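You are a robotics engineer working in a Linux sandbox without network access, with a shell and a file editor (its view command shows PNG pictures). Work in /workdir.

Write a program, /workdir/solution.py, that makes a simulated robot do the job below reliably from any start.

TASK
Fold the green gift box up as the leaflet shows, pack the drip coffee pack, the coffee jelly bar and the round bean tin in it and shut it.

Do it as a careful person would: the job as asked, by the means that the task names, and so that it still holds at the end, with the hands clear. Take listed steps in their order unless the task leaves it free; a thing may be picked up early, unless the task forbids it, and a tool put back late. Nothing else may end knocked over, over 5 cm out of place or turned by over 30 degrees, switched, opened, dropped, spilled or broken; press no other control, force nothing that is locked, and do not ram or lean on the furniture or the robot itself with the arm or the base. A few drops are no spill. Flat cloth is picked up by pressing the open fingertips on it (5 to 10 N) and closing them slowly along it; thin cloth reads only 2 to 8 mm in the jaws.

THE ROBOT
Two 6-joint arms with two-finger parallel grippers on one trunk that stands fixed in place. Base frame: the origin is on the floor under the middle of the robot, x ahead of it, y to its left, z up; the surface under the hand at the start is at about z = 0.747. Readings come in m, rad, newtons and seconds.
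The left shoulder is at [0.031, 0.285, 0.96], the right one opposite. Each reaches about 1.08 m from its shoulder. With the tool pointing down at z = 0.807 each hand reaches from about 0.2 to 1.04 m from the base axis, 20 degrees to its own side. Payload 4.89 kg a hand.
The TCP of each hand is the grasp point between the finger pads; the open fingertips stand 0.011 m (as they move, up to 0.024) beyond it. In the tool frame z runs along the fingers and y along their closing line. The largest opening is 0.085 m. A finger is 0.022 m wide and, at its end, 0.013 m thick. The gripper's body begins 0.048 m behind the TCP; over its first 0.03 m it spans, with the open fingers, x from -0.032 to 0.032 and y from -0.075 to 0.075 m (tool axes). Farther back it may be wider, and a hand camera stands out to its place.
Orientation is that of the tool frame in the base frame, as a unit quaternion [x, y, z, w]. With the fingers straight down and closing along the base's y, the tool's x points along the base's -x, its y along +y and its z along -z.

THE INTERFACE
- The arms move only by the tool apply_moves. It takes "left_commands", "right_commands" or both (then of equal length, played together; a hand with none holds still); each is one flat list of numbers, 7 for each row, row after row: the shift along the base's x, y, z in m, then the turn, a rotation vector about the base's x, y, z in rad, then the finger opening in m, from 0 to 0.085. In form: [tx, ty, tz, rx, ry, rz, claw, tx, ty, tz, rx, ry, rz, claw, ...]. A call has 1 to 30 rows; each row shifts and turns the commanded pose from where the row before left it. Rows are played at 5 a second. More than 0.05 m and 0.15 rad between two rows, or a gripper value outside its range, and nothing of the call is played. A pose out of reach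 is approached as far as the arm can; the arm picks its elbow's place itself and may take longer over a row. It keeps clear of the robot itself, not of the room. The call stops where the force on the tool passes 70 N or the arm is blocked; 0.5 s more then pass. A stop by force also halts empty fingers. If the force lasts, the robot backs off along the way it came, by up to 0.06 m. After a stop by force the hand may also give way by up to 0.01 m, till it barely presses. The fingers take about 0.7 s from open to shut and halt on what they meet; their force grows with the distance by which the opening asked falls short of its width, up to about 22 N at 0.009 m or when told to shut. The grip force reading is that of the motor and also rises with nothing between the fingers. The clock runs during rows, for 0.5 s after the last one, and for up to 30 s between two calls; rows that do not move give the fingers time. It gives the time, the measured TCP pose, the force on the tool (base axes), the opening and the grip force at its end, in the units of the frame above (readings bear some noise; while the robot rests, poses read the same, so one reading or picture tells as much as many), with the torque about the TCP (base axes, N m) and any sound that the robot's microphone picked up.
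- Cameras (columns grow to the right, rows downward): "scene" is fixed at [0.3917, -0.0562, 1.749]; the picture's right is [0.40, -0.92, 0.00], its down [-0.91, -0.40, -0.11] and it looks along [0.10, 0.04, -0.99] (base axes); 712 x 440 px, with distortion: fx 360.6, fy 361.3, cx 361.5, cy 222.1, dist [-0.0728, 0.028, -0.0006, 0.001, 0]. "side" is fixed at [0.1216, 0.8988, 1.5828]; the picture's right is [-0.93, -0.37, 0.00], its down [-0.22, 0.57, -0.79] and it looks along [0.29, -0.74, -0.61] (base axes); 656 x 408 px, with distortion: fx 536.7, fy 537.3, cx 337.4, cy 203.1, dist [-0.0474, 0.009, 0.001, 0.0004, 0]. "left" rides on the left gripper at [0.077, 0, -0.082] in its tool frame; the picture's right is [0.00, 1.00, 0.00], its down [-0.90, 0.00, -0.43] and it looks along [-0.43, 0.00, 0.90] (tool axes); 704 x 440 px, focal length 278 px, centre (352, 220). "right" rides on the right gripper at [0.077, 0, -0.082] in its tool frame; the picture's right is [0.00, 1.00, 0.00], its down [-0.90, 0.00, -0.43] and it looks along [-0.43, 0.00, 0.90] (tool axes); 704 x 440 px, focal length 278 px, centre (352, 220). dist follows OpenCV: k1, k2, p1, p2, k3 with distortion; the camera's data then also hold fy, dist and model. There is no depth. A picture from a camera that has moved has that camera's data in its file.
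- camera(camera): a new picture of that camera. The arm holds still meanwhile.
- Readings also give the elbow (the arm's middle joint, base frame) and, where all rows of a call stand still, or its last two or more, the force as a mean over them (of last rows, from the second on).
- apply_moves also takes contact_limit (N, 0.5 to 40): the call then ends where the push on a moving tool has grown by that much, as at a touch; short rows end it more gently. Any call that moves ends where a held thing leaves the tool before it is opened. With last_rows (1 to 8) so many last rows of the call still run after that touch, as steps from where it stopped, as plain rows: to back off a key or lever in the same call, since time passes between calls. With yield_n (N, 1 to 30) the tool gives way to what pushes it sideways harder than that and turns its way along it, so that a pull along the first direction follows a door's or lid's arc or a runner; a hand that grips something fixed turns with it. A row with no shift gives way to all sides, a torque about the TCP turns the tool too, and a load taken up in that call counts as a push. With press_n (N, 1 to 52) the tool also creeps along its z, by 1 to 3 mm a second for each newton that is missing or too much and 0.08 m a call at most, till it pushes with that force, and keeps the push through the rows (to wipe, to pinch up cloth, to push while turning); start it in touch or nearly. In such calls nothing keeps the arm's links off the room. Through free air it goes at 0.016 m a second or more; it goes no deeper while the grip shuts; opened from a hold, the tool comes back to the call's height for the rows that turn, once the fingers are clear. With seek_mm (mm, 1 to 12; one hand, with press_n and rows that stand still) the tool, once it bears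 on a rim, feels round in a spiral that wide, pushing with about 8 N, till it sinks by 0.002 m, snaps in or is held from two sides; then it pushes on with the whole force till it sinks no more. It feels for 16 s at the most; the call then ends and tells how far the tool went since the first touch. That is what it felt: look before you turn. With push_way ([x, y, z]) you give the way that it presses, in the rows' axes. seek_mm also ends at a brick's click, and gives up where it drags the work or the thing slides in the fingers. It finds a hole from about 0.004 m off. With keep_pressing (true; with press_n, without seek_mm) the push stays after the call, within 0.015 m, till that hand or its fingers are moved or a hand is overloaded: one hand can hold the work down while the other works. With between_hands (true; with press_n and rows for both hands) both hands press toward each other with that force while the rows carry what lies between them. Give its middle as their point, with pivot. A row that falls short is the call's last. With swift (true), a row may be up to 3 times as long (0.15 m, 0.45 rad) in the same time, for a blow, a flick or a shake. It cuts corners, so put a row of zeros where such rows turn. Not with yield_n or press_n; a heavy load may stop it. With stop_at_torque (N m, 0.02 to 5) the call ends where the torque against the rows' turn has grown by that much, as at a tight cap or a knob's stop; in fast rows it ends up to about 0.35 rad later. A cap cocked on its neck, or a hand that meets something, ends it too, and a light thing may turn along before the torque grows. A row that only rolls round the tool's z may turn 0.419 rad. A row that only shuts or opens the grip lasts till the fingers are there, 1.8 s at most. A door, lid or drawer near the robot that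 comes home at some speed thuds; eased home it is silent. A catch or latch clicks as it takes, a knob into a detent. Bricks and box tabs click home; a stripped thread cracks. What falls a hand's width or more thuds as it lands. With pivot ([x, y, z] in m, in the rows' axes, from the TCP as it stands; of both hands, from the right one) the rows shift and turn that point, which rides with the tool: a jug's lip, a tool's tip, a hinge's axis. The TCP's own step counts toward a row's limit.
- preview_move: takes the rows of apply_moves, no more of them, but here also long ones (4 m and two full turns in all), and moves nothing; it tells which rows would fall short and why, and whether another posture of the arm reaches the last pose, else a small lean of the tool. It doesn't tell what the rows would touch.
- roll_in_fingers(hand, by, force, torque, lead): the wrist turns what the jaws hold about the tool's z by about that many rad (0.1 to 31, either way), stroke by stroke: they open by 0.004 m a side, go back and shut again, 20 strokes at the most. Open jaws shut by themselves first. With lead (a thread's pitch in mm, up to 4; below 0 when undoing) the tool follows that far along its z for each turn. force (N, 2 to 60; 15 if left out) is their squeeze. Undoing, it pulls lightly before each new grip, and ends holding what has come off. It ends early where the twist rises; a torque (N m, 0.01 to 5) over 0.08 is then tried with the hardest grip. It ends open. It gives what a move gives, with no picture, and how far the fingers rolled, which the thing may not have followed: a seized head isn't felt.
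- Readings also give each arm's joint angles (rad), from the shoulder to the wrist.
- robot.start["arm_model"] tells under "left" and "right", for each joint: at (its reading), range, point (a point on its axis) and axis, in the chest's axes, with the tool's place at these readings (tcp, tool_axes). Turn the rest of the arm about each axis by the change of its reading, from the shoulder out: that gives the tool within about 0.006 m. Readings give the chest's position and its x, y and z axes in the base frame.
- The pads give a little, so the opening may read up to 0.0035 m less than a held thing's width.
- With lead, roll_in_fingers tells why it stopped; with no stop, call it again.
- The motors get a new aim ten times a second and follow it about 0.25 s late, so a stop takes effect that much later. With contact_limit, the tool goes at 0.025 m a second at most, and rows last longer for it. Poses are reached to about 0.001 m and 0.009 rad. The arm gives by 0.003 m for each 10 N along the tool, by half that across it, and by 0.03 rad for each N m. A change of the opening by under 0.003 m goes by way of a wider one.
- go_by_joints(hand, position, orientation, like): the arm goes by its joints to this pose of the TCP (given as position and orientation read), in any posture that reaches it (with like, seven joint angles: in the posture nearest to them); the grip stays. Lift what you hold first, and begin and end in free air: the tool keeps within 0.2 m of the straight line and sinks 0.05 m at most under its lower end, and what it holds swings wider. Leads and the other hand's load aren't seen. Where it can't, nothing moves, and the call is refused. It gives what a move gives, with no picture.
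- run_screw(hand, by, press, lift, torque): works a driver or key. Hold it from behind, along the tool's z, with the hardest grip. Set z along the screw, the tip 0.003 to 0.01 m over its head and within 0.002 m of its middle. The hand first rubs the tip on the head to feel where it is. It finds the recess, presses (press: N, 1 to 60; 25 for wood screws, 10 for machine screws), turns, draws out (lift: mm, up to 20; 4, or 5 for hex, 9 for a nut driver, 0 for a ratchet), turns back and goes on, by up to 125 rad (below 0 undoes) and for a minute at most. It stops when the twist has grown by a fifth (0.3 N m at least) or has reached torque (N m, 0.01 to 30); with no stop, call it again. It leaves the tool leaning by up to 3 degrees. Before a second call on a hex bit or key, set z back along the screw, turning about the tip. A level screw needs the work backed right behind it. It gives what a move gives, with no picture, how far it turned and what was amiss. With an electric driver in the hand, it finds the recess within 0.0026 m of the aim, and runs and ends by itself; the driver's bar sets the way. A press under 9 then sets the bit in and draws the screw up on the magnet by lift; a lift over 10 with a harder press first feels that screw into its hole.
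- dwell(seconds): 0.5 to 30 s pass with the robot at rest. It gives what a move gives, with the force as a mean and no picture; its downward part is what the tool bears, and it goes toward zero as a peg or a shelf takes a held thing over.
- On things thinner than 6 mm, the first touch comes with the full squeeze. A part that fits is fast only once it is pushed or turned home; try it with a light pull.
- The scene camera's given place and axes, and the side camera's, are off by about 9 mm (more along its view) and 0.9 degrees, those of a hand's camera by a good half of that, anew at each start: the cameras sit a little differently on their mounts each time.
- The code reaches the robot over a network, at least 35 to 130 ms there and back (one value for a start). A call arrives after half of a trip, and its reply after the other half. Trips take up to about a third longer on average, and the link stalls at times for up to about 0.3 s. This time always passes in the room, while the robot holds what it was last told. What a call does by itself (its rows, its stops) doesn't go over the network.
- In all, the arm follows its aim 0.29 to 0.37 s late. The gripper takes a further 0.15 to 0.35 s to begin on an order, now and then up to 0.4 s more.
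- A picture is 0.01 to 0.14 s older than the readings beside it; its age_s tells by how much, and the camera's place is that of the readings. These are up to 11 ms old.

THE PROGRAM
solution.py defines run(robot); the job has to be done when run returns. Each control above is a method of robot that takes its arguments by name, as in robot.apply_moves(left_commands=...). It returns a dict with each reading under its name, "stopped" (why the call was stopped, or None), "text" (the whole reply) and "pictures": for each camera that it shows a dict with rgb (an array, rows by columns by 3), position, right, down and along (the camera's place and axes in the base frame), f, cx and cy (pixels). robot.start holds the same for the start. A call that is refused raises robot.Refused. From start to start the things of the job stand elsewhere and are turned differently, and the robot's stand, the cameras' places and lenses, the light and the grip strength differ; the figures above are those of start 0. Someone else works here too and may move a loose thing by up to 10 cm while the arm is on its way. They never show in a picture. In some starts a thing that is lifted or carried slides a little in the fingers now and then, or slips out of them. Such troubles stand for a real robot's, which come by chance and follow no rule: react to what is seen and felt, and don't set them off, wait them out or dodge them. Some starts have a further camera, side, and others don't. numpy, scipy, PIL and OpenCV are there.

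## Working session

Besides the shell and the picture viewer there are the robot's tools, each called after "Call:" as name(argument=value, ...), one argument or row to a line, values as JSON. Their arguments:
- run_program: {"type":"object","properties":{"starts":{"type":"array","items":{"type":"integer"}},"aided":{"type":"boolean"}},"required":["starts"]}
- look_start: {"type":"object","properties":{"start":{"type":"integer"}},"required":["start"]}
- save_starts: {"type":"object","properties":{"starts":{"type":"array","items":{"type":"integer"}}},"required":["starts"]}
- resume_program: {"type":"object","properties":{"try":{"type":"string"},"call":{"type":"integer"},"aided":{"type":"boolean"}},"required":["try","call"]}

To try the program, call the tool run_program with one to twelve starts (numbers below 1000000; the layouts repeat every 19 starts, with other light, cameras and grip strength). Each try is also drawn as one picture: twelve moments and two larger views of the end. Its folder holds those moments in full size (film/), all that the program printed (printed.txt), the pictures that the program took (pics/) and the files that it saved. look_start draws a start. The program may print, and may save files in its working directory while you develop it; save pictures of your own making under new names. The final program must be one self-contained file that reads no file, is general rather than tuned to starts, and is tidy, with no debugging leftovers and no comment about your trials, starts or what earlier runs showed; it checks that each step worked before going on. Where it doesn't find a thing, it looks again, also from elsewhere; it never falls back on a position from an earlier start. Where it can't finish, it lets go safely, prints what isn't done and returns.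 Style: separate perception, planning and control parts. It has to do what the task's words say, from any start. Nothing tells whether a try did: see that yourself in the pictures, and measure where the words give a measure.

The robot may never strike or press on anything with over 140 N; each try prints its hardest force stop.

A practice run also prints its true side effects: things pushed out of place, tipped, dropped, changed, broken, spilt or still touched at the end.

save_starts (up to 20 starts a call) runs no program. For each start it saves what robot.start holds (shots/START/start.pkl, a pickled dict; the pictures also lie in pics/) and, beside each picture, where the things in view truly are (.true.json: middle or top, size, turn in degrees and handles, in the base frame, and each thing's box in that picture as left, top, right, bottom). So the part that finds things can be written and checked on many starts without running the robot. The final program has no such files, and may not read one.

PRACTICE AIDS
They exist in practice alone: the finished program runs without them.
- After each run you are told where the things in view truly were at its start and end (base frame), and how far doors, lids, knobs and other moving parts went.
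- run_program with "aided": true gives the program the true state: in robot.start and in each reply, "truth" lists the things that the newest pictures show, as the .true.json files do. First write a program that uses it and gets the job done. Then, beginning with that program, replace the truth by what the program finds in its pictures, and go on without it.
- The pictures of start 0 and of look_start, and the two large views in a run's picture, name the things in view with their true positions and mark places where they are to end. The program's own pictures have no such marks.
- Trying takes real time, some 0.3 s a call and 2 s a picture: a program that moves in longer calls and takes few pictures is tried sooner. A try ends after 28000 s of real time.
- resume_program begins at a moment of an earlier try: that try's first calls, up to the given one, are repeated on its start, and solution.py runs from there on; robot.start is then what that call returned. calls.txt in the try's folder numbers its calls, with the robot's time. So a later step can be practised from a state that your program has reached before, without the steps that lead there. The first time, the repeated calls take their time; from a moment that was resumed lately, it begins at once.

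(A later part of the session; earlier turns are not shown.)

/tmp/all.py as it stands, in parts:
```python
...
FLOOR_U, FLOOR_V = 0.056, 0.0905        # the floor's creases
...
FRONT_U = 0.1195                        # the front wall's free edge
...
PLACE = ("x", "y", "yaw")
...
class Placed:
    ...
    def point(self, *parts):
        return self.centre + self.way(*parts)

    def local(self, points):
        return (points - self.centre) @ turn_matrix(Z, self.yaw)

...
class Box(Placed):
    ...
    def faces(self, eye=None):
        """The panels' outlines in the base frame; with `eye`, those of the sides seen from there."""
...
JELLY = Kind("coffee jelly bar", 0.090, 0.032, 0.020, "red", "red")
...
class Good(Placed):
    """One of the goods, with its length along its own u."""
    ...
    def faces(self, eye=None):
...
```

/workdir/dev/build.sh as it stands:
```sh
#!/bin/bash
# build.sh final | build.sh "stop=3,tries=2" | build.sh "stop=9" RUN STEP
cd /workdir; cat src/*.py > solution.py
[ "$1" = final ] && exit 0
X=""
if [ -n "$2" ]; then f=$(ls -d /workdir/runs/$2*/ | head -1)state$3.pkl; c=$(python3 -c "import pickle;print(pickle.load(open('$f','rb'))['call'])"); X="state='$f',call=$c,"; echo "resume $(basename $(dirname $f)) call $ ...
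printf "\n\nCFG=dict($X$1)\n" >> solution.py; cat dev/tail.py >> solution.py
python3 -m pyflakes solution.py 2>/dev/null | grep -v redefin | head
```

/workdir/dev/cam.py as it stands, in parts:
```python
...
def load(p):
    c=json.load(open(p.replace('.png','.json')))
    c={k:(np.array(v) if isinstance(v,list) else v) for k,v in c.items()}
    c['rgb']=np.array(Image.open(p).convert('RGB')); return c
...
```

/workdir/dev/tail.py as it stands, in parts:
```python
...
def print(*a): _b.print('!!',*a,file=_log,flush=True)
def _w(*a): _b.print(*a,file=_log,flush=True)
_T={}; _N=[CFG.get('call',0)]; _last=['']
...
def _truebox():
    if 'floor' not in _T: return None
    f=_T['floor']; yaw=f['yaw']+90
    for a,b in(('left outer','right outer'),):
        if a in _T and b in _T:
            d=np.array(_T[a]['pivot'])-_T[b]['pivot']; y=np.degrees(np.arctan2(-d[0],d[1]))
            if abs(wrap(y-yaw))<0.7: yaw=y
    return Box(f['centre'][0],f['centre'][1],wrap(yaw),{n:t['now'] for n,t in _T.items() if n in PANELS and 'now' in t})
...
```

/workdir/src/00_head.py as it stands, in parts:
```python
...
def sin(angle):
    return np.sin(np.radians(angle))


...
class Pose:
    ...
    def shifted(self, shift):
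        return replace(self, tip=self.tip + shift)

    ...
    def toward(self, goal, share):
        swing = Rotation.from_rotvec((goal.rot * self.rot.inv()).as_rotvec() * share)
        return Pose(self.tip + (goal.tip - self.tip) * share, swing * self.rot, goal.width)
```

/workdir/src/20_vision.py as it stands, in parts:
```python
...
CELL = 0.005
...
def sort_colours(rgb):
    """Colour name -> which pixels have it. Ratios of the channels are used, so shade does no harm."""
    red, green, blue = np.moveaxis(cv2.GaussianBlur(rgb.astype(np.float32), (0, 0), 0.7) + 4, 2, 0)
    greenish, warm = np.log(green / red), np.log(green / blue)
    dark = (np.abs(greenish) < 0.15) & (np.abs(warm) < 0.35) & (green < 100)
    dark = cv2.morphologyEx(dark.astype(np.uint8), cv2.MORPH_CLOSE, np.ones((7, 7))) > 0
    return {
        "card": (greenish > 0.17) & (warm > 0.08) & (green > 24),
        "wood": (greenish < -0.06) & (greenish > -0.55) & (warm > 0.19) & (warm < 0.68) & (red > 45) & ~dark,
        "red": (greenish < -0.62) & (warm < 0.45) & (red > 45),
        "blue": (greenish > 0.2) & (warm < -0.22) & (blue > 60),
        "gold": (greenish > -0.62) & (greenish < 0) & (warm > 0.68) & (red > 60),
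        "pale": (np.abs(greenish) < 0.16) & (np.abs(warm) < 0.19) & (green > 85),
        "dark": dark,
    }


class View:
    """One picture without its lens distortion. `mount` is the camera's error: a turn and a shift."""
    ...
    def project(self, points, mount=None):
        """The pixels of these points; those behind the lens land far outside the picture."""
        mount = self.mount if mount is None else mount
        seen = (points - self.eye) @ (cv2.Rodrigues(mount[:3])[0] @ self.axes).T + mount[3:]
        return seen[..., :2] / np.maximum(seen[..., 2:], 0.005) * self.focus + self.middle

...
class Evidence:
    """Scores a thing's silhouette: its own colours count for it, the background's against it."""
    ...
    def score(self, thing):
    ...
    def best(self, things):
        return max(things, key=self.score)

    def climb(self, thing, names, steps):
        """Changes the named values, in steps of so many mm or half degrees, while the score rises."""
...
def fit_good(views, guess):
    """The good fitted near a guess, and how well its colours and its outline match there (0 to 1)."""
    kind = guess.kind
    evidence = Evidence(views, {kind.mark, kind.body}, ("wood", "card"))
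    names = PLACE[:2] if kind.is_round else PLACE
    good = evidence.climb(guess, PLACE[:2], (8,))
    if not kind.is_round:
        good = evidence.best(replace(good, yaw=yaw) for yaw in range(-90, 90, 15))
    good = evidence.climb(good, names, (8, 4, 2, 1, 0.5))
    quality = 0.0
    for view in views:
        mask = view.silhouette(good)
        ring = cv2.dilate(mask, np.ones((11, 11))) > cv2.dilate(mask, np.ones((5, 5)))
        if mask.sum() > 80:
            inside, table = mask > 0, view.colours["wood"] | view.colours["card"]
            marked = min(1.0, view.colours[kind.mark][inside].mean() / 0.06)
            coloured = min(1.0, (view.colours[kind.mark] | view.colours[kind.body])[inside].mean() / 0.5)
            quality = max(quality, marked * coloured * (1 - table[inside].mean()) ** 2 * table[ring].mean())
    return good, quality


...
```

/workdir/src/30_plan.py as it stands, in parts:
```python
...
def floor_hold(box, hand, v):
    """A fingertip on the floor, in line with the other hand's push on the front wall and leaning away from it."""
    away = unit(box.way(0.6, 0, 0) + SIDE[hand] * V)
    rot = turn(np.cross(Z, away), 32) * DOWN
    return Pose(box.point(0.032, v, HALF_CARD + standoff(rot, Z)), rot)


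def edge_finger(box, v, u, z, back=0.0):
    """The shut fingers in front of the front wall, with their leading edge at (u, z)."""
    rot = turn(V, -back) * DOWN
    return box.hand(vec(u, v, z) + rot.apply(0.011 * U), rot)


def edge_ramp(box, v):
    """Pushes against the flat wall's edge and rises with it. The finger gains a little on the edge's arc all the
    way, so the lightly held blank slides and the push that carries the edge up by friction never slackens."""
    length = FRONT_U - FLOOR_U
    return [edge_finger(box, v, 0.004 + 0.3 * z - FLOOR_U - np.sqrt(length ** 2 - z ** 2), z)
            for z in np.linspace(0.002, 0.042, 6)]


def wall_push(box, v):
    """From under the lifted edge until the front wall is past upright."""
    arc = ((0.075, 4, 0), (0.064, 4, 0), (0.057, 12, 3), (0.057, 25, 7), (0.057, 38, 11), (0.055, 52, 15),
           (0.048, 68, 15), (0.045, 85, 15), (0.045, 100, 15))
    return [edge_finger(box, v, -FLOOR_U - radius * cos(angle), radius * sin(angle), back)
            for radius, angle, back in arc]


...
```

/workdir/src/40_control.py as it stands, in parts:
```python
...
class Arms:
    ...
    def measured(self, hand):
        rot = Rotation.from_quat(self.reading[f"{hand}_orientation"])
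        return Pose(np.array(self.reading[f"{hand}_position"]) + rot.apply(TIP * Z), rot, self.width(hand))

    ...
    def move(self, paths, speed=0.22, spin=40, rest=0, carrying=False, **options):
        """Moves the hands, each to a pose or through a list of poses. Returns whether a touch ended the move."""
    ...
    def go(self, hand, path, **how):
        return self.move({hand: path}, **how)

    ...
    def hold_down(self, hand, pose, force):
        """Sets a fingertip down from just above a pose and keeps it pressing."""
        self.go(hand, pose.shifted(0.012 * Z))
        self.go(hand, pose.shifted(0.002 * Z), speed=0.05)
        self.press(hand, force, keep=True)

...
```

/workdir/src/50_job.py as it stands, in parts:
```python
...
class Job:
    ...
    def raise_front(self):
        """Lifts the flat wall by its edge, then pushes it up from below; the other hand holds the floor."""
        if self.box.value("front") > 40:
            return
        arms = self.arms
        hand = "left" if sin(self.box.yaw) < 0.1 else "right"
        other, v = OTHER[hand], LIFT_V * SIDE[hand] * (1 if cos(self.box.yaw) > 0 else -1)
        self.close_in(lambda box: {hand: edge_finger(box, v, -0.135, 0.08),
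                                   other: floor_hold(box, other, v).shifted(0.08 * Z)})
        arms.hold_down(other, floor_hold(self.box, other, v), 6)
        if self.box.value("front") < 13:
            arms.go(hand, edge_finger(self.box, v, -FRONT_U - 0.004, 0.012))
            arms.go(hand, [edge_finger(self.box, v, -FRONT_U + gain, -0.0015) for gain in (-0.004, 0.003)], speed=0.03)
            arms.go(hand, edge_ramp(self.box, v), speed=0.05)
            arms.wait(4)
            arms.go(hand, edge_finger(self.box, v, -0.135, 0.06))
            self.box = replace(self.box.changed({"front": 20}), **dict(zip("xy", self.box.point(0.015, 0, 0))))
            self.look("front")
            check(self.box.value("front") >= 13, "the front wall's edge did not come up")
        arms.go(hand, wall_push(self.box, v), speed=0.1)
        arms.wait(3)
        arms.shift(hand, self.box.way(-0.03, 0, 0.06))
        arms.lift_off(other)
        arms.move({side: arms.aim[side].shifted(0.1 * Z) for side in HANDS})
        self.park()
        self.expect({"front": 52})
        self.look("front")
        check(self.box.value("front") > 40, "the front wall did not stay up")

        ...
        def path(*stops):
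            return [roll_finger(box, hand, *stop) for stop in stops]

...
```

```bash
cd /workdir && grep -E "^##|CRASH|Error|^\{" runs/038_start5/log.txt | cut -c1-260
```

```text
{'name': 'green gift box front wall', 'centre': [0.79, 0.075, 0.748], 'moves': 'turns', 'axis': [0.58, -0.82, 0.0], 'pivot': [0.764, 0.057, 0.748], 'now': 0.0, 'shut_open': [90.0, 0.0]}
## trial 0.0015 0
##  down a=-0.0 edge_z=-0.00 lead=(-124.2,-0.08) delta=0.08 F=[-0.7 -0.3  0.3]
##  edge a=-0.0 edge_z=-0.00 lead=(-120.2,-0.18) delta=0.18 F=[-8.5 -0.4  1.2]
##  up a=5.9 edge_z=6.53 lead=(-119.9,6.62) delta=-0.09 F=[-8.4 -1.4 -0.8]
##  wait a=5.9 edge_z=6.53 lead=(-119.8,6.62) delta=-0.09 F=[-8.7  1.   0.3]
##  off a=0.4 edge_z=0.44 lead=(-131.4,9.62) delta=-9.18 F=[-0.4 -0.3  0.2]
## trial 0.003 0
##  down a=0.4 edge_z=0.44 lead=(-124.3,-0.09) delta=0.54 F=[-0.5 -0.2  3.1]
##  edge a=0.3 edge_z=0.33 lead=(-120.0,-0.28) delta=0.62 F=[-9.3  0.2  1.3]
##  up a=6.4 edge_z=7.08 lead=(-119.9,7.02) delta=0.06 F=[-7.7 -1.3 -0.6]
##  wait a=6.4 edge_z=7.08 lead=(-119.6,7.13) delta=-0.05 F=[-6.9 -0.7 -0.6]
##  off a=0.2 edge_z=0.22 lead=(-132.4,9.43) delta=-9.21 F=[ 0.6 -0.3 -0.1]
## trial 0.006 0
##  down a=0.2 edge_z=0.22 lead=(-124.4,-0.29) delta=0.51 F=[ 1.5 -4.1  9.3]
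##  edge a=0.1 edge_z=0.11 lead=(-120.4,-0.12) delta=0.23 F=[-10.6   1.2   7.7]
##  up a=7.0 edge_z=7.74 lead=(-119.8,7.62) delta=0.12 F=[-7.   0.9  0.3]
##  wait a=7.0 edge_z=7.74 lead=(-119.7,7.62) delta=0.12 F=[-6.4  1.1 -0.3]
##  off a=0.1 edge_z=0.11 lead=(-133.5,9.62) delta=-9.51 F=[-0.  -0.2 -0.5]
## trial 0.003 -2
##  down a=0.1 edge_z=0.11 lead=(-124.6,-0.07) delta=0.19 F=[-0.  -0.7  3.6]
##  edge a=0.1 edge_z=0.11 lead=(-120.0,-0.17) delta=0.28 F=[-8.8  1.4  2.2]
##  up a=5.8 edge_z=6.42 lead=(-119.8,6.54) delta=-0.13 F=[-9.1 -0.2 -0.8]
##  wait a=5.8 edge_z=6.42 lead=(-119.9,6.54) delta=-0.13 F=[-9.  -0.1  0.6]
##  off a=0.3 edge_z=0.33 lead=(-132.6,9.43) delta=-9.09 F=[-0.5 -0.2  0.2]
## trial 0.006 -2
##  down a=0.3 edge_z=0.33 lead=(-124.7,-0.06) delta=0.39 F=[ 1.4 -5.9 10.1]
##  edge a=0.3 edge_z=0.33 lead=(-120.2,-0.28) delta=0.61 F=[-8.7 -2.   6.8]
##  up a=6.6 edge_z=7.30 lead=(-119.0,7.24) delta=0.06 F=[-7.1 -0.8  0.9]
##  wait a=6.6 edge_z=7.30 lead=(-118.8,7.24) delta=0.06 F=[-7.3 -0.7  0.9]
##  off a=0.2 edge_z=0.22 lead=(-133.6,9.73) delta=-9.50 F=[-0.3  0.6 -0.7]
## trial 0.009 -2
##  down a=0.2 edge_z=0.22 lead=(-124.3,-0.24) delta=0.46 F=[ 1.3 -3.5 12.3]
##  edge a=0.1 edge_z=0.11 lead=(-119.6,-0.18) delta=0.29 F=[-8.7 -0.  11.5]
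##  up a=6.9 edge_z=7.63 lead=(-120.0,7.51) delta=0.12 F=[-9.4  1.1  0.1]
##  wait a=6.9 edge_z=7.63 lead=(-119.9,7.53) delta=0.10 F=[-8.8  0.2  1. ]
##  off a=0.1 edge_z=0.11 lead=(-132.1,8.83) delta=-8.71 F=[0.3 0.2 0. ]
```

```bash
cd /workdir && ls runs/037_start15/pics | head -30 | tr '\n' ' '; cat > dev/off.py <<'E'
"""offline helpers: exec this; gives the program's namespace + loaders"""
import glob,json,pickle,sys,os
exec(''.join(open(f).read() for f in sorted(glob.glob('/workdir/src/*.py'))))
def rundir(r): return sorted(glob.glob(f'/workdir/runs/{r}*/'))[0]
def pic(r,n,name):
    f=glob.glob(rundir(r)+f'pics/{n:03d}_{name}.png')
    if not f: return None
    p=json.load(open(f[0][:-4]+'.json')); p['rgb']=cv2.imread(f[0])[...,::-1].copy(); return p
def state(r,i): return pickle.load(open(rundir(r)+f'state{i}.pkl','rb'))
def draw(view,rgb,thing,col=(255,255,0),k=1):
    for f in thing.faces(view.eye): cv2.polylines(rgb,[np.round((view.project(f)+0.5)*k*16-8).astype(np.int32)],True,col,1,cv2.LINE_AA,4)
def undist(p):
    rgb=p['rgb']
    if p.get('dist') is not None:
        K=np.array([[p['f'],0,p['cx']],[0,p.get('fy',p['f']),p['cy']],[0,0,1.]]); rgb=cv2.undistort(rgb,K,np.array(p['dist'],float))
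    return rgb.copy()
def save(f,rgb): cv2.imwrite(f,rgb[...,::-1])
E
cat runs/037_start15/pics/017_*.json | head -c 600; python3 - <<'E'
exec(open('/workdir/dev/off.py').read())
st=state('037_start15',1)
print(st['mounts'])
E
```

```text
000_left.json 000_left.png 000_right.json 000_right.png 000_scene.json 000_scene.png 000_side.json 000_side.png 002_left.json 002_left.png 003_right.json 003_right.png 006_left.json 006_left.png 008_right.json 008_right.png 009_left.json 009_left.png 012_right.json 012_right.png 014_scene.json 014_scene.png 015_right.json 015_right.png 016_left.json 016_left.png 017_side.json 017_side.png 018_scene.json 018_scene.png {"position": [0.9412, -0.3475, 1.6317], "right": [0.7675, 0.641, 0.0], "down": [0.5168, -0.6188, -0.5915], "along": [-0.3792, 0.454, -0.8063], "f": 382.1, "cx": 337.4, "cy": 203.1, "fy": 382.6, "dist": [-0.0474, 0.009, 0.001, 0.0004, 0], "model": "radial", "age_s": 0.065}{'scene': array([ 0.00573232,  0.00207585,  0.00596758, -0.00037785, -0.00102544,
        0.00524595]), 'right': array([-0.01069848, -0.0089355 ,  0.00597032, -0.00184851, -0.0063923 ,
       -0.00387487]), 'left': array([-0.00622646, -0.00244799, -0.00086207,  0.00693707, -0.00427076,
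        0.00431616]), 'side': array([ 0.00543995,  0.01496311,  0.00038377, -0.00458716, -0.00101875,
       -0.00424004])}
```

```bash
cd /workdir && head -24 runs/037_start15/calls.txt | cut -c1-120; ls runs/037_start15/pics | grep png | tr '\n' ' '
```

```text
1 3.0 s apply_moves
2 3.0 s camera
3 3.1 s camera
4 7.1 s apply_moves
5 7.2 s camera
6 10.4 s apply_moves
7 10.4 s camera
8 10.5 s camera
9 15.3 s apply_moves
10 15.4 s camera
11 17.9 s apply_moves
12 17.9 s camera
13 18.1 s camera
14 18.2 s camera
15 18.2 s camera
16 21.4 s camera
17 21.5 s camera
18 21.5 s camera
19 24.3 s apply_moves
20 24.4 s camera
21 24.4 s camera
22 24.5 s camera
23 26.7 s apply_moves
24 26.8 s camera
000_left.png 000_right.png 000_scene.png 000_side.png 002_left.png 003_right.png 006_left.png 008_right.png 009_left.png 012_right.png 014_scene.png 015_right.png 016_left.png 017_side.png 018_scene.png 019_left.png 020_right.png 022_scene.png 023_left.png 024_right.png 026_scene.png 027_left.png 028_right.png 030_scene.png 031_left.png 032_right.png 034_right.png 036_right.png 050_scene.png 051_left.png 052_right.png 053_scene.png 054_left.png 055_right.png 057_scene.png 058_left.png 059_right.png 061_scene.png 062_left.png 063_right.png 065_scene.png 066_left.png 067_right.png 069_right.png 071_right.png 085_scene.png 086_left.png 087_right.png 088_scene.png 089_left.png 090_right.png 092_scene.png 093_left.png 094_right.png 096_scene.png 097_left.png 098_right.png 100_scene.png 101_left.png 102_right.png 104_right.png 106_right.png 120_scene.png 121_left.png 122_right.png 123_scene.png 124_left.png 125_right.png 127_scene.png 128_left.png 129_right.png 131_scene.png 132_left.png 133_right.png 135_scene.png 136_left.png 137_right.png 139_right.png 141_right.png 154_scene.png 155_left.png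 156_right.png 157_scene.png 158_left.png 159_right.png 161_scene.png 162_left.png 163_right.png 165_scene.png 166_left.png 167_right.png 169_scene.png 170_left.png 171_right.png 173_right.png 175_right.png 188_scene.png 189_left.png 190_right.png 191_scene.png 192_left.png 193_right.png 195_scene.png 196_left.png 197_right.png 199_right.png 201_right.png 213_scene.png 214_left.png 215_right.png 217_scene.png 218_left.png 219_right.png 220_scene.png 221_left.png 222_right.png 224_right.png 226_right.png 238_scene.png 239_left.png 240_right.png 241_scene.png 242_left.png 243_right.png 245_right.png 247_right.png 259_scene.png 260_left.png 261_right.png 262_scene.png 263_left.png 264_right.png 266_right.png 268_right.png 280_scene.png 281_left.png 282_right.png 283_scene.png 284_left.png 285_right.png 287_right.png 289_right.png 301_scene.png 302_left.png 303_right.png 304_scene.png 305_left.png 306_right.png 308_right.png 310_right.png 322_scene.png 323_left.png 324_right.png 325_scene.png 326_left.png 327_right.png 329_scene.png 330_left.png 331_right.png 333_scene.png 334_left.png 335_right.png 337_scene.png 338_left.png 339_right.png 341_scene.png 342_left.png 343_right.png 
```

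```bash
cd /workdir && python3 - <<'E'
p='dev/off.py'; s=open(p).read()
a=s.index('def pic('); b=s.index('def state')
s=s[:a]+'''_maps={}
def picfile(r,n):
    d=rundir(r)
    if d not in _maps:
        cams=[int(l.split()[0]) for l in open(d+'calls.txt') if 'camera' in l]
        files=sorted((f for f in glob.glob(d+'pics/*.png') if not os.path.basename(f).startswith('000')),key=lambda f:int(os.path.basename(f).split('_')[0]))
        _maps[d]=dict(zip(cams[::-1],files[::-1]))
    return _maps[d][n]
def pic(r,n):
    f=picfile(r,n); p=json.load(open(f[:-4]+'.json')); p['rgb']=cv2.imread(f)[...,::-1].copy(); p['name']=f[:-4].split('_')[-1]; return p
def view(r,n,mounts):
    p=pic(r,n); v=View(p['name'],p,np.array(mounts[p['name']])); v.rgb=undist(p); return v
'''+s[b:]
open(p,'w').write(s)
E
python3 - <<'E'
exec(open('/workdir/dev/off.py').read())
r='037_start15'; st=state(r,1)
vs=[view(r,n,st['mounts']) for n in (16,17,18)]
g,q=fit_good(vs,Good(0.465,0.262,0,JELLY)); print(g,q)
i,j=int((0.465-0.1)/CELL),int((0.262+0.8)/CELL); print(st['table'][i-6:i+7,j-6:j+7].astype(int))
ims=[]
for v in vs[:2]:
    im=v.rgb.copy(); draw(v,im,g); ims.append(im[:440,:704])
t=cv2.resize((st['table'][::-1,::-1]*255).astype(np.uint8),(704,440)); ims.append(np.dstack([t]*3))
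m=(vs[0].colours['red']*255).astype(np.uint8)[:440,:704]; ims.append(np.dstack([m,m*0+vs[0].colours['wood'][:440,:704].astype(np.uint8)*100,m*0]))
save('dev/m.png',np.vstack([np.hstack(ims[:2]),np.hstack(ims[2:])]))
E
```

```text
Good(x=0.4305, y=0.238, yaw=-8.25, kind=Kind(name='coffee jelly bar', length=0.09, width=0.032, height=0.02, mark='red', body='red')) 0.2767176831332725
[[1 1 1 1 1 1 1 1 1 1 1 1 1]
 [1 1 1 1 1 1 1 1 1 1 1 1 1]
 [1 1 1 1 1 1 1 1 1 1 1 1 1]
 [1 1 1 1 1 1 1 1 1 1 1 1 1]
 [1 1 1 1 1 1 1 1 1 1 1 1 1]
 [1 1 1 1 1 1 1 1 1 1 1 1 1]
 [1 1 1 1 1 1 1 1 1 1 1 1 1]
 [1 1 1 1 1 1 1 1 1 1 1 1 1]
 [1 1 1 1 1 1 1 1 1 1 1 1 1]
 [1 1 1 1 1 1 1 1 1 1 1 1 1]
 [1 1 1 1 1 1 1 1 1 1 1 1 1]
 [1 1 1 1 1 1 1 1 1 1 1 1 1]
 [1 1 1 1 1 1 1 1 1 1 1 1 1]]
```

View /workdir/dev/m.png

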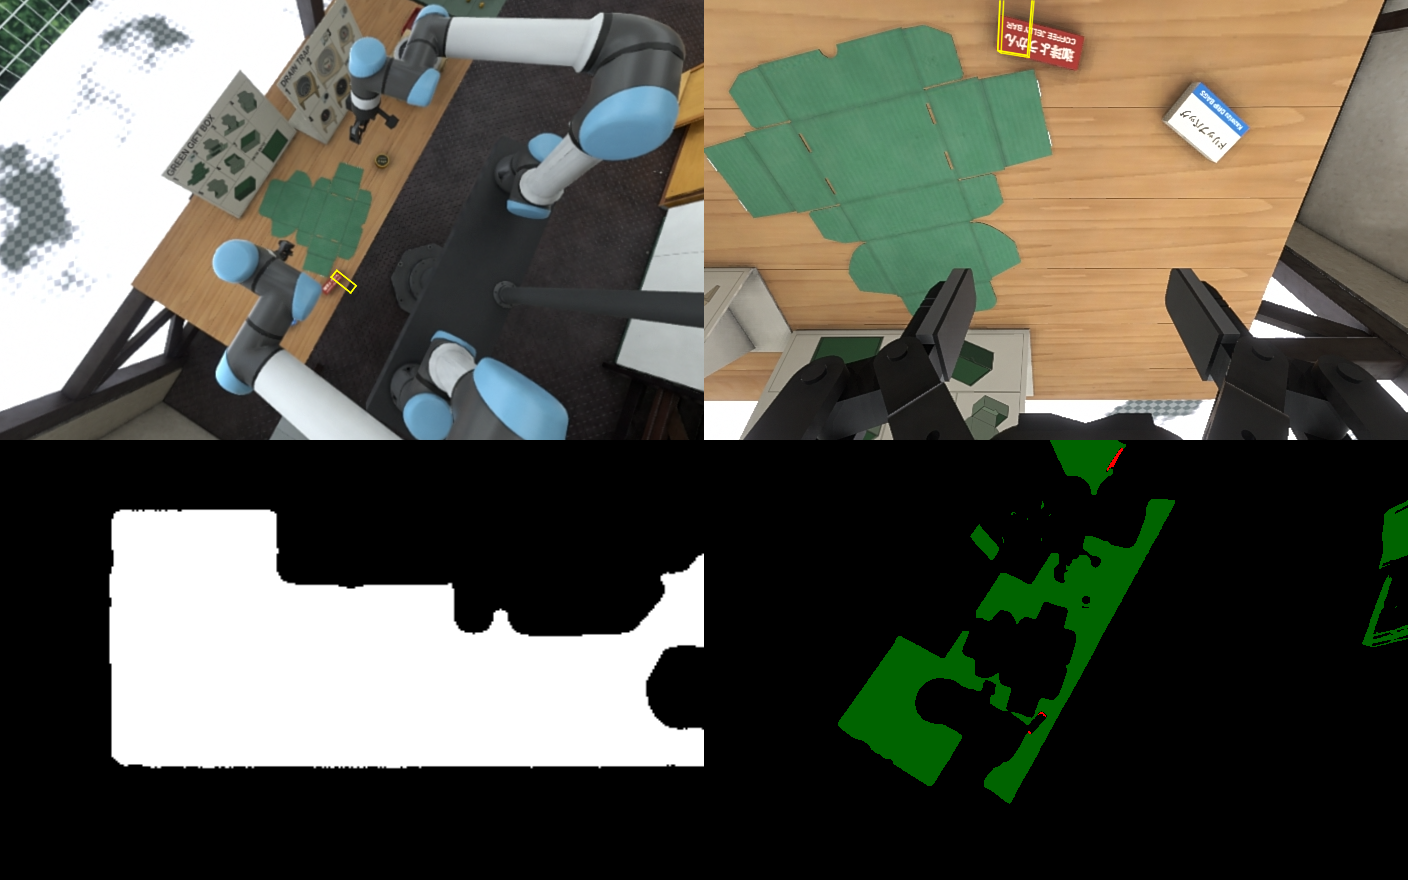

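```bash
cd /workdir && cat >> dev/off.py <<'E'
def classes(v):
    im=np.zeros((*v.size,3),np.uint8)
    for n,c in dict(dark=(70,70,70),pale=(255,255,255),wood=(150,110,60),card=(0,160,0),red=(255,0,0),blue=(0,80,255),gold=(255,220,0)).items(): im[v.colours[n]]=c
    return im
E
python3 - <<'E'
exec(open('/workdir/dev/off.py').read())
r='037_start15'; st=state(r,1)
vs=[view(r,n,st['mounts']) for n in (16,17,18)]
a=vs[1].rgb[0:100,270:420]; b=classes(vs[1])[0:100,270:420]; c=vs[0].rgb[240:320,290:410]; d=classes(vs[0])[240:320,290:410]
R=lambda x:cv2.resize(x,(450,300),interpolation=cv2.INTER_NEAREST)
save('dev/m.png',np.vstack([np.hstack([R(a),R(b)]),np.hstack([R(c),R(d)])]))
print(vs[1].rgb[45:65:4,305:375:10].reshape(5,-1))
ev=Evidence(vs,{'red'},('wood','card')); print(ev.score(Good(0.465,0.262,78,JELLY)))
E
```

```text
[[255 228 217 245 205 194 211 146 133 165  62  55 255 240 231 168  62  54
  170  62  55]
 [171  63  57 166  61  56 204 126 116 156  63  55 150  67  57 255 246 233
  255 244 235]
 [137  57  45 170  60  55 170  63  56 169  63  56 172  83  74 255 250 238
  221 182 167]
 [132 100  68 125  81  61 164  66  59 173  62  56 171  62  54 255 245 233
  233 204 189]
 [155 119  82 137 103  73 123  89  62 133  68  53 173  64  57 173  63  56
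  198 129 119]]
1625.0
```

View /workdir/dev/m.png

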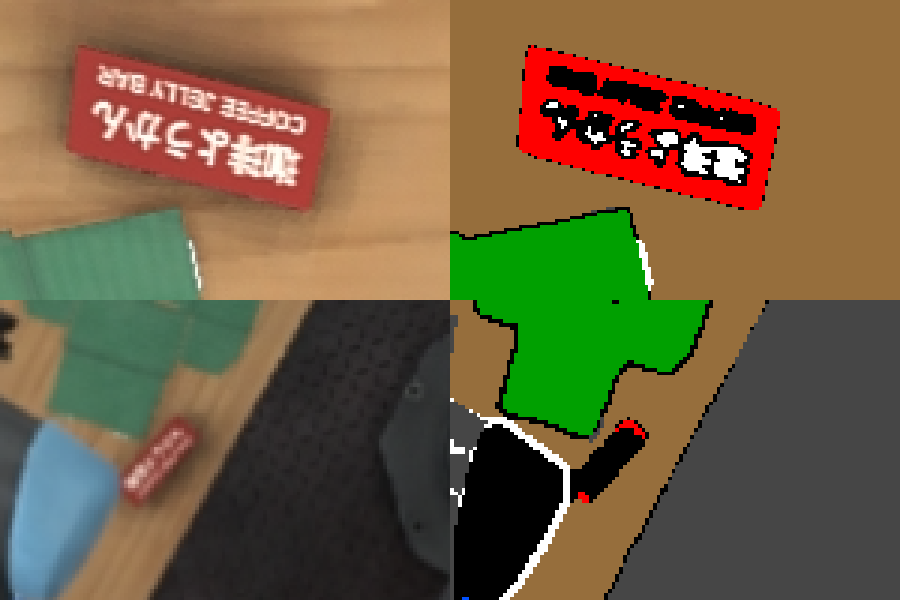

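```bash
cd /workdir && python3 - <<'E'
p='src/20_vision.py'; s=open(p).read()
s=s.replace('''"red": (greenish < -0.62) & (warm < 0.45) & (red > 45),''','''"red": (greenish < np.where(warm < 0.15, -0.35, -0.62)) & (warm < 0.45) & (red > 45),''')
s=s.replace('''    names = PLACE[:2] if kind.is_round else PLACE
    good = evidence.climb(guess, PLACE[:2], (8,))
    if not kind.is_round:
        good = evidence.best(replace(good, yaw=yaw) for yaw in range(-90, 90, 15))
    good = evidence.climb(good, names, (8, 4, 2, 1, 0.5))
''','''    good = guess
    for steps in ((8,), (8, 4, 2, 1, 0.5)):
        if not kind.is_round:
            good = evidence.best(replace(good, yaw=yaw) for yaw in (good.yaw, *range(-90, 90, 15)))
        good = evidence.climb(good, PLACE[:2] if kind.is_round else PLACE, steps)
''')
open(p,'w').write(s)
p='src/30_plan.py'; s=open(p).read()
a=s.index('def edge_ramp'); b=s.index('def wall_push')
s=s[:a]+'''def edge_ramp(box, v):
    """Pushes against the flat wall's edge and rises with it. The finger gains on the edge's arc all the way, so
    the blank slides a little under the holding hand and the push that carries the edge up never slackens."""
    length = FRONT_U - FLOOR_U
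    return [edge_finger(box, v, gain - FLOOR_U - np.sqrt(length ** 2 - z ** 2), z) for z, gain in (
        (-0.004, 0.005), (0.004, 0.008), (0.012, 0.010), (0.02, 0.012), (0.028, 0.014), (0.035, 0.015), (0.042, 0.015))]


'''+s[b:]
open(p,'w').write(s)
p='src/50_job.py'; s=open(p).read()
s=s.replace("floor_hold(self.box, other, v), 6)","floor_hold(self.box, other, v), 13)")
s=s.replace('''            arms.go(hand, edge_finger(self.box, v, -FRONT_U - 0.004, 0.012))
            arms.go(hand, [edge_finger(self.box, v, -FRONT_U + gain, -0.0015) for gain in (-0.004, 0.003)], speed=0.03)
            arms.go(hand, edge_ramp(self.box, v), speed=0.05)
''','''            arms.go(hand, edge_finger(self.box, v, -FRONT_U - 0.005, 0.012))
            arms.go(hand, edge_finger(self.box, v, -FRONT_U - 0.005, -0.004), speed=0.03, rest=1)
            arms.go(hand, edge_ramp(self.box, v), speed=0.03)
''')
s=s.replace("self.box.point(0.015, 0, 0)","self.box.point(0.012, 0, 0)")
open(p,'w').write(s)
E
python3 dev/t_shots.py 2>&1 | tail -22 | cut -c1-200; dev/build.sh "stop=5,tries=3"
```

```text
0 e=(-0,-3,0.1) ag 0.94 db 3.9 | 1,-5,0 q0.95 | 2,-5,-0 q0.94 | -2,-3,0 q0.70 1.3 1.7s
1 e=(0,-5,-0.3) ag 0.99 db 3.8 | 3,-4,0 q0.99 | 2,-7,1 q0.79 | -2,-2,0 q0.51 1.3 1.6s
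2 e=(3,-1,0.4) ag 0.96 db 3.8 | 4,-5,2 q0.97 | 5,-4,-1 q0.94 | 3,2,0 q0.56 1.3 1.8s
3 e=(-1,-5,-0.2) ag 0.99 db 3.8 | 0,-7,1 q0.96 | 0,-5,-1 q0.91 | -4,-3,0 q0.72 1.3 1.7s
4 e=(-2,-3,-0.5) ag 0.96 db 3.8 | 1,-4,0 q0.89 | 1,-5,1 q0.81 | -4,-2,0 q0.65 1.4 1.6s
5 e=(3,3,0.6) ag 0.97 db 4.1 | 4,3,0 q0.94 | 5,3,1 q0.85 | 5,6,0 q0.46 1.3 1.7s
6 e=(-2,-1,0.4) ag 0.99 db 3.9 | -0,-1,0 q0.92 | -0,-3,0 q0.86 | -3,0,0 q0.44 1.3 1.8s
7 e=(-2,-2,-0.3) ag 0.98 db 3.8 | 3,-3,0 q0.97 | 1,-3,0 q0.82 | -4,2,0 q0.58 1.3 1.6s
8 e=(-4,-2,0.3) ag 0.97 db 3.9 | -2,-3,0 q0.93 | -1,-4,4 q0.82 | -5,-1,0 q0.53 1.3 1.7s
9 e=(4,2,0.3) ag 1.00 db 4.0 | 3,0,0 q0.74 | 4,1,1 q0.96 | 3,3,0 q0.44 1.3 1.7s
10 e=(4,0,-1.0) ag 0.96 db 3.8 | 10,-1,-2 q0.92 | 7,-2,-1 q0.79 | 2,1,0 q0.72 1.3 1.9s
11 e=(1,-0,0.6) ag 0.95 db 3.9 | -2,-1,0 q0.98 | -1,-2,-0 q0.87 | 3,1,0 q0.62 1.3 1.9s
12 e=(-2,-3,-0.2) ag 0.98 db 3.8 | -1,-4,-0 q0.89 | -1,-4,1 q0.75 | -6,0,0 q0.52 1.3 1.6s
13 e=(4,1,0.2) ag 0.97 db 3.8 | 5,0,0 q0.91 | 5,1,-2 q0.94 | 2,3,0 q0.52 1.3 1.6s
14 e=(-1,2,0.0) ag 0.98 db 3.8 | 2,1,2 q0.96 | -1,3,2 q0.88 | -6,4,0 q0.48 1.3 1.7s
15 e=(-2,2,-0.7) ag 0.96 db 3.8 | 1,1,-0 q0.99 | -1,2,0 q0.95 | -5,4,0 q0.65 1.3 1.7s
16 e=(0,-3,-0.2) ag 1.00 db 3.9 | 2,-2,0 q0.97 | -1,-5,-2 q0.86 | -3,-1,0 q0.77 1.3 2.0s
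17 e=(-1,1,0.5) ag 0.97 db 3.8 | -2,-1,0 q0.91 | 2,2,2 q0.81 | -1,3,0 q0.55 1.4 1.8s
18 e=(1,-1,-1.0) ag 0.96 db 3.9 | 4,-2,-0 q0.94 | 4,-1,-0 q0.97 | -2,2,0 q0.59 1.3 1.7s
```

Call:
run_program(
  starts=[15,5],
  aided=true,
)

```text
start 15: the program ran to its end; ended at 249 s after 188 calls; force stops 0; side effects: none; picture: runs/039_start15/film.png
truly, at the start (base frame, m): green gift box middle [0.583, 0.046, 0.748], turned -78.0 degrees; drip coffee pack middle [0.548, 0.461, 0.758], turned -125.0 degrees; green gift box inside top [0.587, 0.047, 0.749], turned -78.0 degrees; coffee jelly bar middle [0.465, 0.262, 0.757], turned -102.0 degrees; round bean tin middle [0.531, -0.242, 0.758], turned 24.0 degrees; green gift box right front ear middle [0.521, -0.082, 0.748], turned to -0.0 degrees (shut 90.0, open 0.0); green gift box right outer wall middle [0.608, -0.074, 0.748], turned to -0.0 degrees (shut 90.0, open 0.0); green gift box right wall top middle [0.615, -0.108, 0.748], turned to 0.0 degrees (shut 90.0, open 0.0); green gift box right inner wall middle [0.622, -0.141, 0.748], turned to 0.0 degrees (shut 90.0, open 0.0); green gift box front wall middle [0.497, 0.028, 0.748], turned to 0.0 degrees (shut 90.0, open 0.0); green gift box right back ear middle [0.691, -0.047, 0.748], turned to 0.0 degrees (shut 90.0, open 0.0); green gift box back wall middle [0.669, 0.064, 0.748], turned to -0.0 degrees (shut 90.0, open 0.0); green gift box left inner wall middle [0.544, 0.233, 0.748], turned to 0.0 degrees (shut 90.0, open 0.0); green gift box right lid wing middle [0.777, -0.023, 0.748], turned to 0.0 degrees (shut 90.0, open 0.0); green gift box left front ear middle [0.475, 0.14, 0.748], turned to -0.0 degrees (shut 90.0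, open 0.0); green gift box left wall top middle [0.551, 0.2, 0.748], turned to 0.0 degrees (shut 90.0, open 0.0)
truly, at the end (base frame, m): green gift box middle [0.543, 0.065, 0.748], turned -89.0 degrees; drip coffee pack middle [0.548, 0.461, 0.758], turned -125.0 degrees; green gift box inside top [0.547, 0.065, 0.749], turned -89.0 degrees; coffee jelly bar middle [0.689, 0.319, 0.757], turned 180.0 degrees; round bean tin middle [0.529, -0.276, 0.758], turned 24.0 degrees; green gift box right lid wing middle [0.664, -0.04, 0.85], turned to 0.1 degrees (shut 90.0, open 0.0); green gift box left lid wing middle [0.66, 0.173, 0.85], turned to 0.3 degrees (shut 90.0, open 0.0); green gift box right inner wall middle [0.546, -0.126, 0.748], turned to -0.0 degrees (shut 90.0, open 0.0); green gift box left inner wall middle [0.54, 0.256, 0.748], turned to 0.0 degrees (shut 90.0, open 0.0); green gift box right front ear middle [0.484, -0.049, 0.778], turned to 0.0 degrees (shut 90.0, open 0.0); green gift box left front ear middle [0.481, 0.177, 0.778], turned to -0.0 degrees (shut 90.0, open 0.0); green gift box right wall top middle [0.546, -0.092, 0.748], turned to -0.0 degrees (shut 90.0, open 0.0); green gift box left wall top middle [0.541, 0.222, 0.748], turned to -0.0 degrees (shut 90.0, open 0.0); green gift box right back ear middle [0.617, -0.047, 0.774], turned to 0.1 degrees (shut 90.0, open 0.0); green gift box left back ear middle [0.613, 0.179, 0.774], turned to 0.2 degrees (shut 90.0, open 0.0); green gift box right outer wall middle [0.545, -0.058, 0.748], turned to 0.1 degrees (shut 90.0, open 0.0)
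truly, parts that move: green gift box right front ear turns from 90 (shut) to 0 (open) degrees: -0 at the start, -0 to -0 on the way, 0 at the end; green gift box right outer wall turns from 90 (shut) to 0 (open) degrees: -0 at the start, -0.3 to 0.6 on the way, 0.1 at the end; green gift box right wall top turns from 90 (shut) to 0 (open) degrees: 0 at the start, -0.1 to 0 on the way, -0 at the end; green gift box right inner wall turns from 90 (shut) to 0 (open) degrees: 0 at the start, 0 to 0 on the way, -0 at the end; green gift box front wall turns from 90 (shut) to 0 (open) degrees: 0 at the start, -25.9 to 136.4 on the way, 80.6 at the end; green gift box right back ear turns from 90 (shut) to 0 (open) degrees: 0 at the start, 0 to 0.3 on the way, 0.1 at the end; green gift box back wall turns from 90 (shut) to 0 (open) degrees: -0 at the start, -0.1 to 135.1 on the way, 58.6 at the end; green gift box left inner wall turns from 90 (shut) to 0 (open) degrees: 0 at the start, 0 to 0 on the way, 0 at the end
END

start 5: the program ran to its end; ended at 156 s after 99 calls; force stops 0; side effects: none; picture: runs/039_start5/film.png
truly, at the start (base frame, m): green gift box middle [0.719, 0.025, 0.748], turned 125.0 degrees; drip coffee pack middle [0.633, 0.453, 0.758], turned 66.0 degrees; green gift box inside top [0.715, 0.022, 0.749], turned 125.0 degrees; coffee jelly bar middle [0.96, 0.32, 0.757], turned -126.0 degrees; round bean tin middle [0.655, -0.379, 0.758], turned 170.0 degrees; green gift box tuck flap middle [0.508, -0.125, 0.748], turned to -0.0 degrees (shut 90.0, open 0.0); green gift box lid middle [0.576, -0.077, 0.748], turned to -0.0 degrees (shut 90.0, open 0.0); green gift box left lid wing middle [0.637, -0.164,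 0.748], turned to 0.0 degrees (shut 90.0, open 0.0); green gift box right inner wall middle [0.608, 0.18, 0.748], turned to 0.0 degrees (shut 90.0, open 0.0); green gift box right wall top middle [0.628, 0.153, 0.748], turned to 0.0 degrees (shut 90.0, open 0.0); green gift box right lid wing middle [0.514, 0.01, 0.748], turned to 0.0 degrees (shut 90.0, open 0.0); green gift box back wall middle [0.647, -0.026, 0.748], turned to -0.0 degrees (shut 90.0, open 0.0); green gift box left back ear middle [0.714, -0.118, 0.748], turned to 0.0 degrees (shut 90.0, open 0.0); green gift box right outer wall middle [0.648, 0.125, 0.748], turned to -0.0 degrees (shut 90.0, open 0.0); green gift box right front ear middle [0.724, 0.167, 0.748], turned to -0.0 degrees (shut 90.0, open 0.0); green gift box right back ear middle [0.583, 0.067, 0.748], turned to 0.0 degrees (shut 90.0, open 0.0)
truly, at the end (base frame, m): green gift box middle [0.631, 0.069, 0.748], turned -91.0 degrees; drip coffee pack middle [0.633, 0.453, 0.758], turned 66.0 degrees; green gift box inside top [0.635, 0.069, 0.749], turned -91.0 degrees; coffee jelly bar middle [0.96, 0.32, 0.757], turned -126.0 degrees; round bean tin middle [0.655, -0.379, 0.758], turned 170.0 degrees; green gift box right lid wing middle [0.744, -0.04, 0.852], turned to 0.1 degrees (shut 90.0, open 0.0); green gift box left lid wing middle [0.748, 0.173, 0.852], turned to 0.2 degrees (shut 90.0, open 0.0); green gift box left inner wall middle [0.635, 0.26, 0.748], turned to -0.0 degrees (shut 90.0, open 0.0); green gift box right inner wall middle [0.628, -0.122, 0.748], turned to -0.0 degrees (shut 90.0, open 0.0); green gift box left front ear middle [0.573, 0.183, 0.778], turned to 0.0 degrees (shut 90.0, open 0.0);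 green gift box right front ear middle [0.568, -0.043, 0.778], turned to -0.0 degrees (shut 90.0, open 0.0); green gift box right back ear middle [0.7, -0.046, 0.774], turned to 0.1 degrees (shut 90.0, open 0.0); green gift box left wall top middle [0.634, 0.226, 0.748], turned to -0.1 degrees (shut 90.0, open 0.0); green gift box right wall top middle [0.628, -0.088, 0.748], turned to -0.0 degrees (shut 90.0, open 0.0); green gift box left back ear middle [0.705, 0.181, 0.774], turned to 0.1 degrees (shut 90.0, open 0.0); green gift box tuck flap middle [0.787, 0.066, 0.924], turned to 0.3 degrees (shut 90.0, open 0.0)
truly, parts that move: green gift box tuck flap turns from 90 (shut) to 0 (open) degrees: -0 at the start, -0 to 0.3 on the way, 0.3 at the end; green gift box lid turns from 90 (shut) to 0 (open) degrees: -0 at the start, -0.1 to 3 on the way, -0.1 at the end; green gift box left lid wing turns from 90 (shut) to 0 (open) degrees: 0 at the start, 0 to 0.2 on the way, 0.2 at the end; green gift box right inner wall turns from 90 (shut) to 0 (open) degrees: 0 at the start, 0 to 0 on the way, -0 at the end; green gift box right wall top turns from 90 (shut) to 0 (open) degrees: 0 at the start, 0 to 0 on the way, -0 at the end; green gift box right lid wing turns from 90 (shut) to 0 (open) degrees: 0 at the start, 0 to 0.1 on the way, 0.1 at the end; green gift box back wall turns from 90 (shut) to 0 (open) degrees: -0 at the start, -0 to 86.7 on the way, 60.6 at the end; green gift box left back ear turns from 90 (shut) to 0 (open) degrees: 0 at the start, 0 to 0.2 on the way, 0.1 at the end
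END
```

```bash
cd /workdir; cat > dev/s.sh <<'E'
#!/bin/bash
# s.sh RUN : summary
for d in /workdir/runs/$1*/; do echo "#### $(basename $d)"; grep -E "^(==|!!|   >>|Trace|\w*Error)|none|FAR" $d/log.txt | grep -v "hardest" | cut -c1-${W:-170} | awk '/^==/{printf "%s%s@%s ",(p?"":""),$2,$(NF-2);p=1;next}{if(p)print "";p=0;print}'; echo; done
E
chmod +x dev/s.sh; dev/s.sh 039; sed -n '/^== 2/,$p' runs/039_start15/log.txt | cut -c1-150 | head -60
```

```text
#### 039_start15
0@0 1@15 2@58 
!! Trying again: the front wall's edge did not come up.
!! Trying again: the front wall's edge did not come up.
3@133 4@153 end@188 
#### 039_start5
0@0 1@15 2@18 3@43 4@64 end@99 
== 2 raise the front wall call 58 real 69s
  59 71s close_in:1059<raise_front:1207 L[0,0,-1]w0.1 R[-1,-1,0]w0.1 
LOOK 62 look:1049<close_in:1060 ag0.83 d0.3 e(0.7,0.5,0.3) 
  63 73s raise_front:1209 L[0,1,0]w0.1 
  64 74s raise_front:1209 L[0,0,0]w0.1 
  65 76s raise_front:1209 L[-4,0,13]w0.1 
  66 77s raise_front:1211 R[0,0,0]w0.1 
  67 78s raise_front:1212 R[-1,-1,8]w0.1 
  68 82s raise_front:1213 R[0,0,0]w0.1 x=595 y=48
  69 86s raise_front:1214  
  70 88s raise_front:1215 R[0,0,0]w0.1 
LOOK 73 look:1049<raise_front:1217 ag0.97 d0.4 e(-0.8,0.8,-0.2) fr=-1/-0
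!! Trying again: the front wall's edge did not come up.
  74 90s withdraw:1076 L[-1,-1,0]w0.1 
  75 90s withdraw:1076 L[-1,0,0]w0.1 
  76 92s withdraw:1077 L[1,0,0]w0.1 
  77 93s withdraw:1076 R[0,1,0]w0.1 
  78 94s withdraw:1076 R[0,0,0]w0.1 
  79 95s withdraw:1077 R[0,0,0]w0.1 
  80 97s park:1033<withdraw:1080 L[0,0,0]w84.5 R[-1,0,1]w85.1 
LOOK 83 look:1049 ag0.93 d0.2 e(0.4,0.3,-0.1) fr=-2/0
  84 101s close_in:1059<raise_front:1207 L[0,0,0]w0.0 R[1,0,1]w0.0 
LOOK 87 look:1049<close_in:1060 ag0.80 d0.3 e(0.3,0.5,-0.0) 
  88 103s raise_front:1209 L[0,0,1]w0.0 
  89 104s raise_front:1209 L[0,0,1]w0.0 
  90 106s raise_front:1209 L[-5,0,13]w0.0 
  91 107s raise_front:1211 R[0,0,0]w0.0 
  92 108s raise_front:1212 R[0,-1,7]w0.0 
  93 112s raise_front:1213 R[0,0,0]w0.0 x=605 y=51 fr=4
  94 116s raise_front:1214  
  95 118s raise_front:1215 R[0,0,0]w0.0 
LOOK 98 look:1049<raise_front:1217 ag0.93 d0.4 e(-0.3,0.3,-0.0) fr=4/4
!! Trying again: the front wall's edge did not come up.
  99 119s withdraw:1076 L[0,0,-1]w0.0 
  100 120s withdraw:1076 L[1,0,0]w0.0 
  101 122s withdraw:1077 L[0,-1,1]w0.0 
  102 123s withdraw:1076 R[0,0,0]w0.0 
  103 124s withdraw:1076 R[0,0,0]w0.0 
  104 125s withdraw:1077 R[0,-1,0]w0.0 
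  105 127s park:1033<withdraw:1080 L[-1,0,0]w85.3 R[1,-1,0]w84.8 
LOOK 108 look:1049 ag0.96 d0.2 e(0.9,0.2,0.1) fr=3/4
  109 131s close_in:1059<raise_front:1207 L[0,-1,0]w0.0 R[-1,0,0]w0.0 
LOOK 112 look:1049<close_in:1060 ag0.80 d0.3 e(0.7,0.4,0.1) 
  113 132s raise_front:1209 L[0,0,0]w0.0 
  114 133s raise_front:1209 L[0,0,0]w0.0 
  115 135s raise_front:1209 L[-5,0,14]w0.0 
  116 136s raise_front:1211 R[0,0,-1]w0.0 
  117 138s raise_front:1212 R[-1,-1,8]w0.0 
  118 141s raise_front:1213 R[-4,0,1]w0.0 x=614 y=53 fr=50
  119 146s raise_front:1214  
  120 147s raise_front:1215 R[-1,0,0]w0.0 fr=25
LOOK 123 look:1049<raise_front:1217 ag0.96 d0.5 e(-1.0,-0.0,-0.2) fr=26/25
  124 151s raise_front:1219 R[-2,1,0]w0.0 fr=99
  125 154s raise_front:1220  
  126 155s raise_front:1221 R[0,-1,-1]w0.0 fr=54
  127 156s raise_front:1222 L[0,0,0]w0.0 
  128 157s raise_front:1222 L[0,0,0]w0.0 
  129 158s raise_front:1223 L[0,0,-1]w0.0 R[-1,0,0]w0.0 
  130 160s park:1033<raise_front:1224 L[-1,1,1]w85.1 R[1,0,1]w85.3 
LOOK 133 look:1049<raise_front:1226 ag0.96 d0.2 e(0.4,0.5,-0.2) fr=55/54
```

```bash
cd /workdir && cat > dev/e1.py <<'E'
hand='right'; other='left'; v=-0.035
def rep(tag):
    B=_truebox(); m=arms.measured(hand); lead=B.local(m.tip+m.rot.apply(-0.011*U)); a=_T['front']['now']; ho=B.local(arms.measured(other).tip)
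    F=lambda h:np.round(B.local(B.centre+np.array(arms.reading[h+'_force']))).astype(int)
    rv=np.degrees((m.rot*arms.aim[hand].rot.inv()).as_rotvec())
    _w(f"##  {tag} a={a} ba={_T['back']['now']} lead=({lead[0]*1e3:.1f},{lead[1]*1e3:.1f},{lead[2]*1e3:.1f}) delta={63.5*sin(a)-lead[2]*1e3:.2f} F={F(hand)} H={F(other)} at {np.round(ho*1e3,1)} slid {B0.local(B.centre)[0]*1e3:.1f} yaw {B.yaw:.1f} rv {np.round(B.local(B.centre+rv),1)}")
B0=B=job.box
arms.move({hand: edge_finger(B, v, -0.135, 0.08), other: floor_hold(B, other, v).shifted(0.08 * Z)})
arms.hold_down(other, floor_hold(B, other, v), 13)
arms.go(hand, edge_finger(B, v, -FRONT_U - 0.005, 0.012))
arms.go(hand, edge_finger(B, v, -FRONT_U - 0.005, -0.004), speed=0.03, rest=1); rep('down')
r=edge_ramp(B,v); arms.go(hand,r[0],speed=0.03); rep('edge')
for a,b in zip(r,r[1:]):
    for sh in (0.5,1):
        arms.go(hand,a.toward(b,sh),speed=0.03); rep('up')
E
dev/build.sh "exp='e1'" 039_start15 2
```

```text
resume 039_start15 call 58
```

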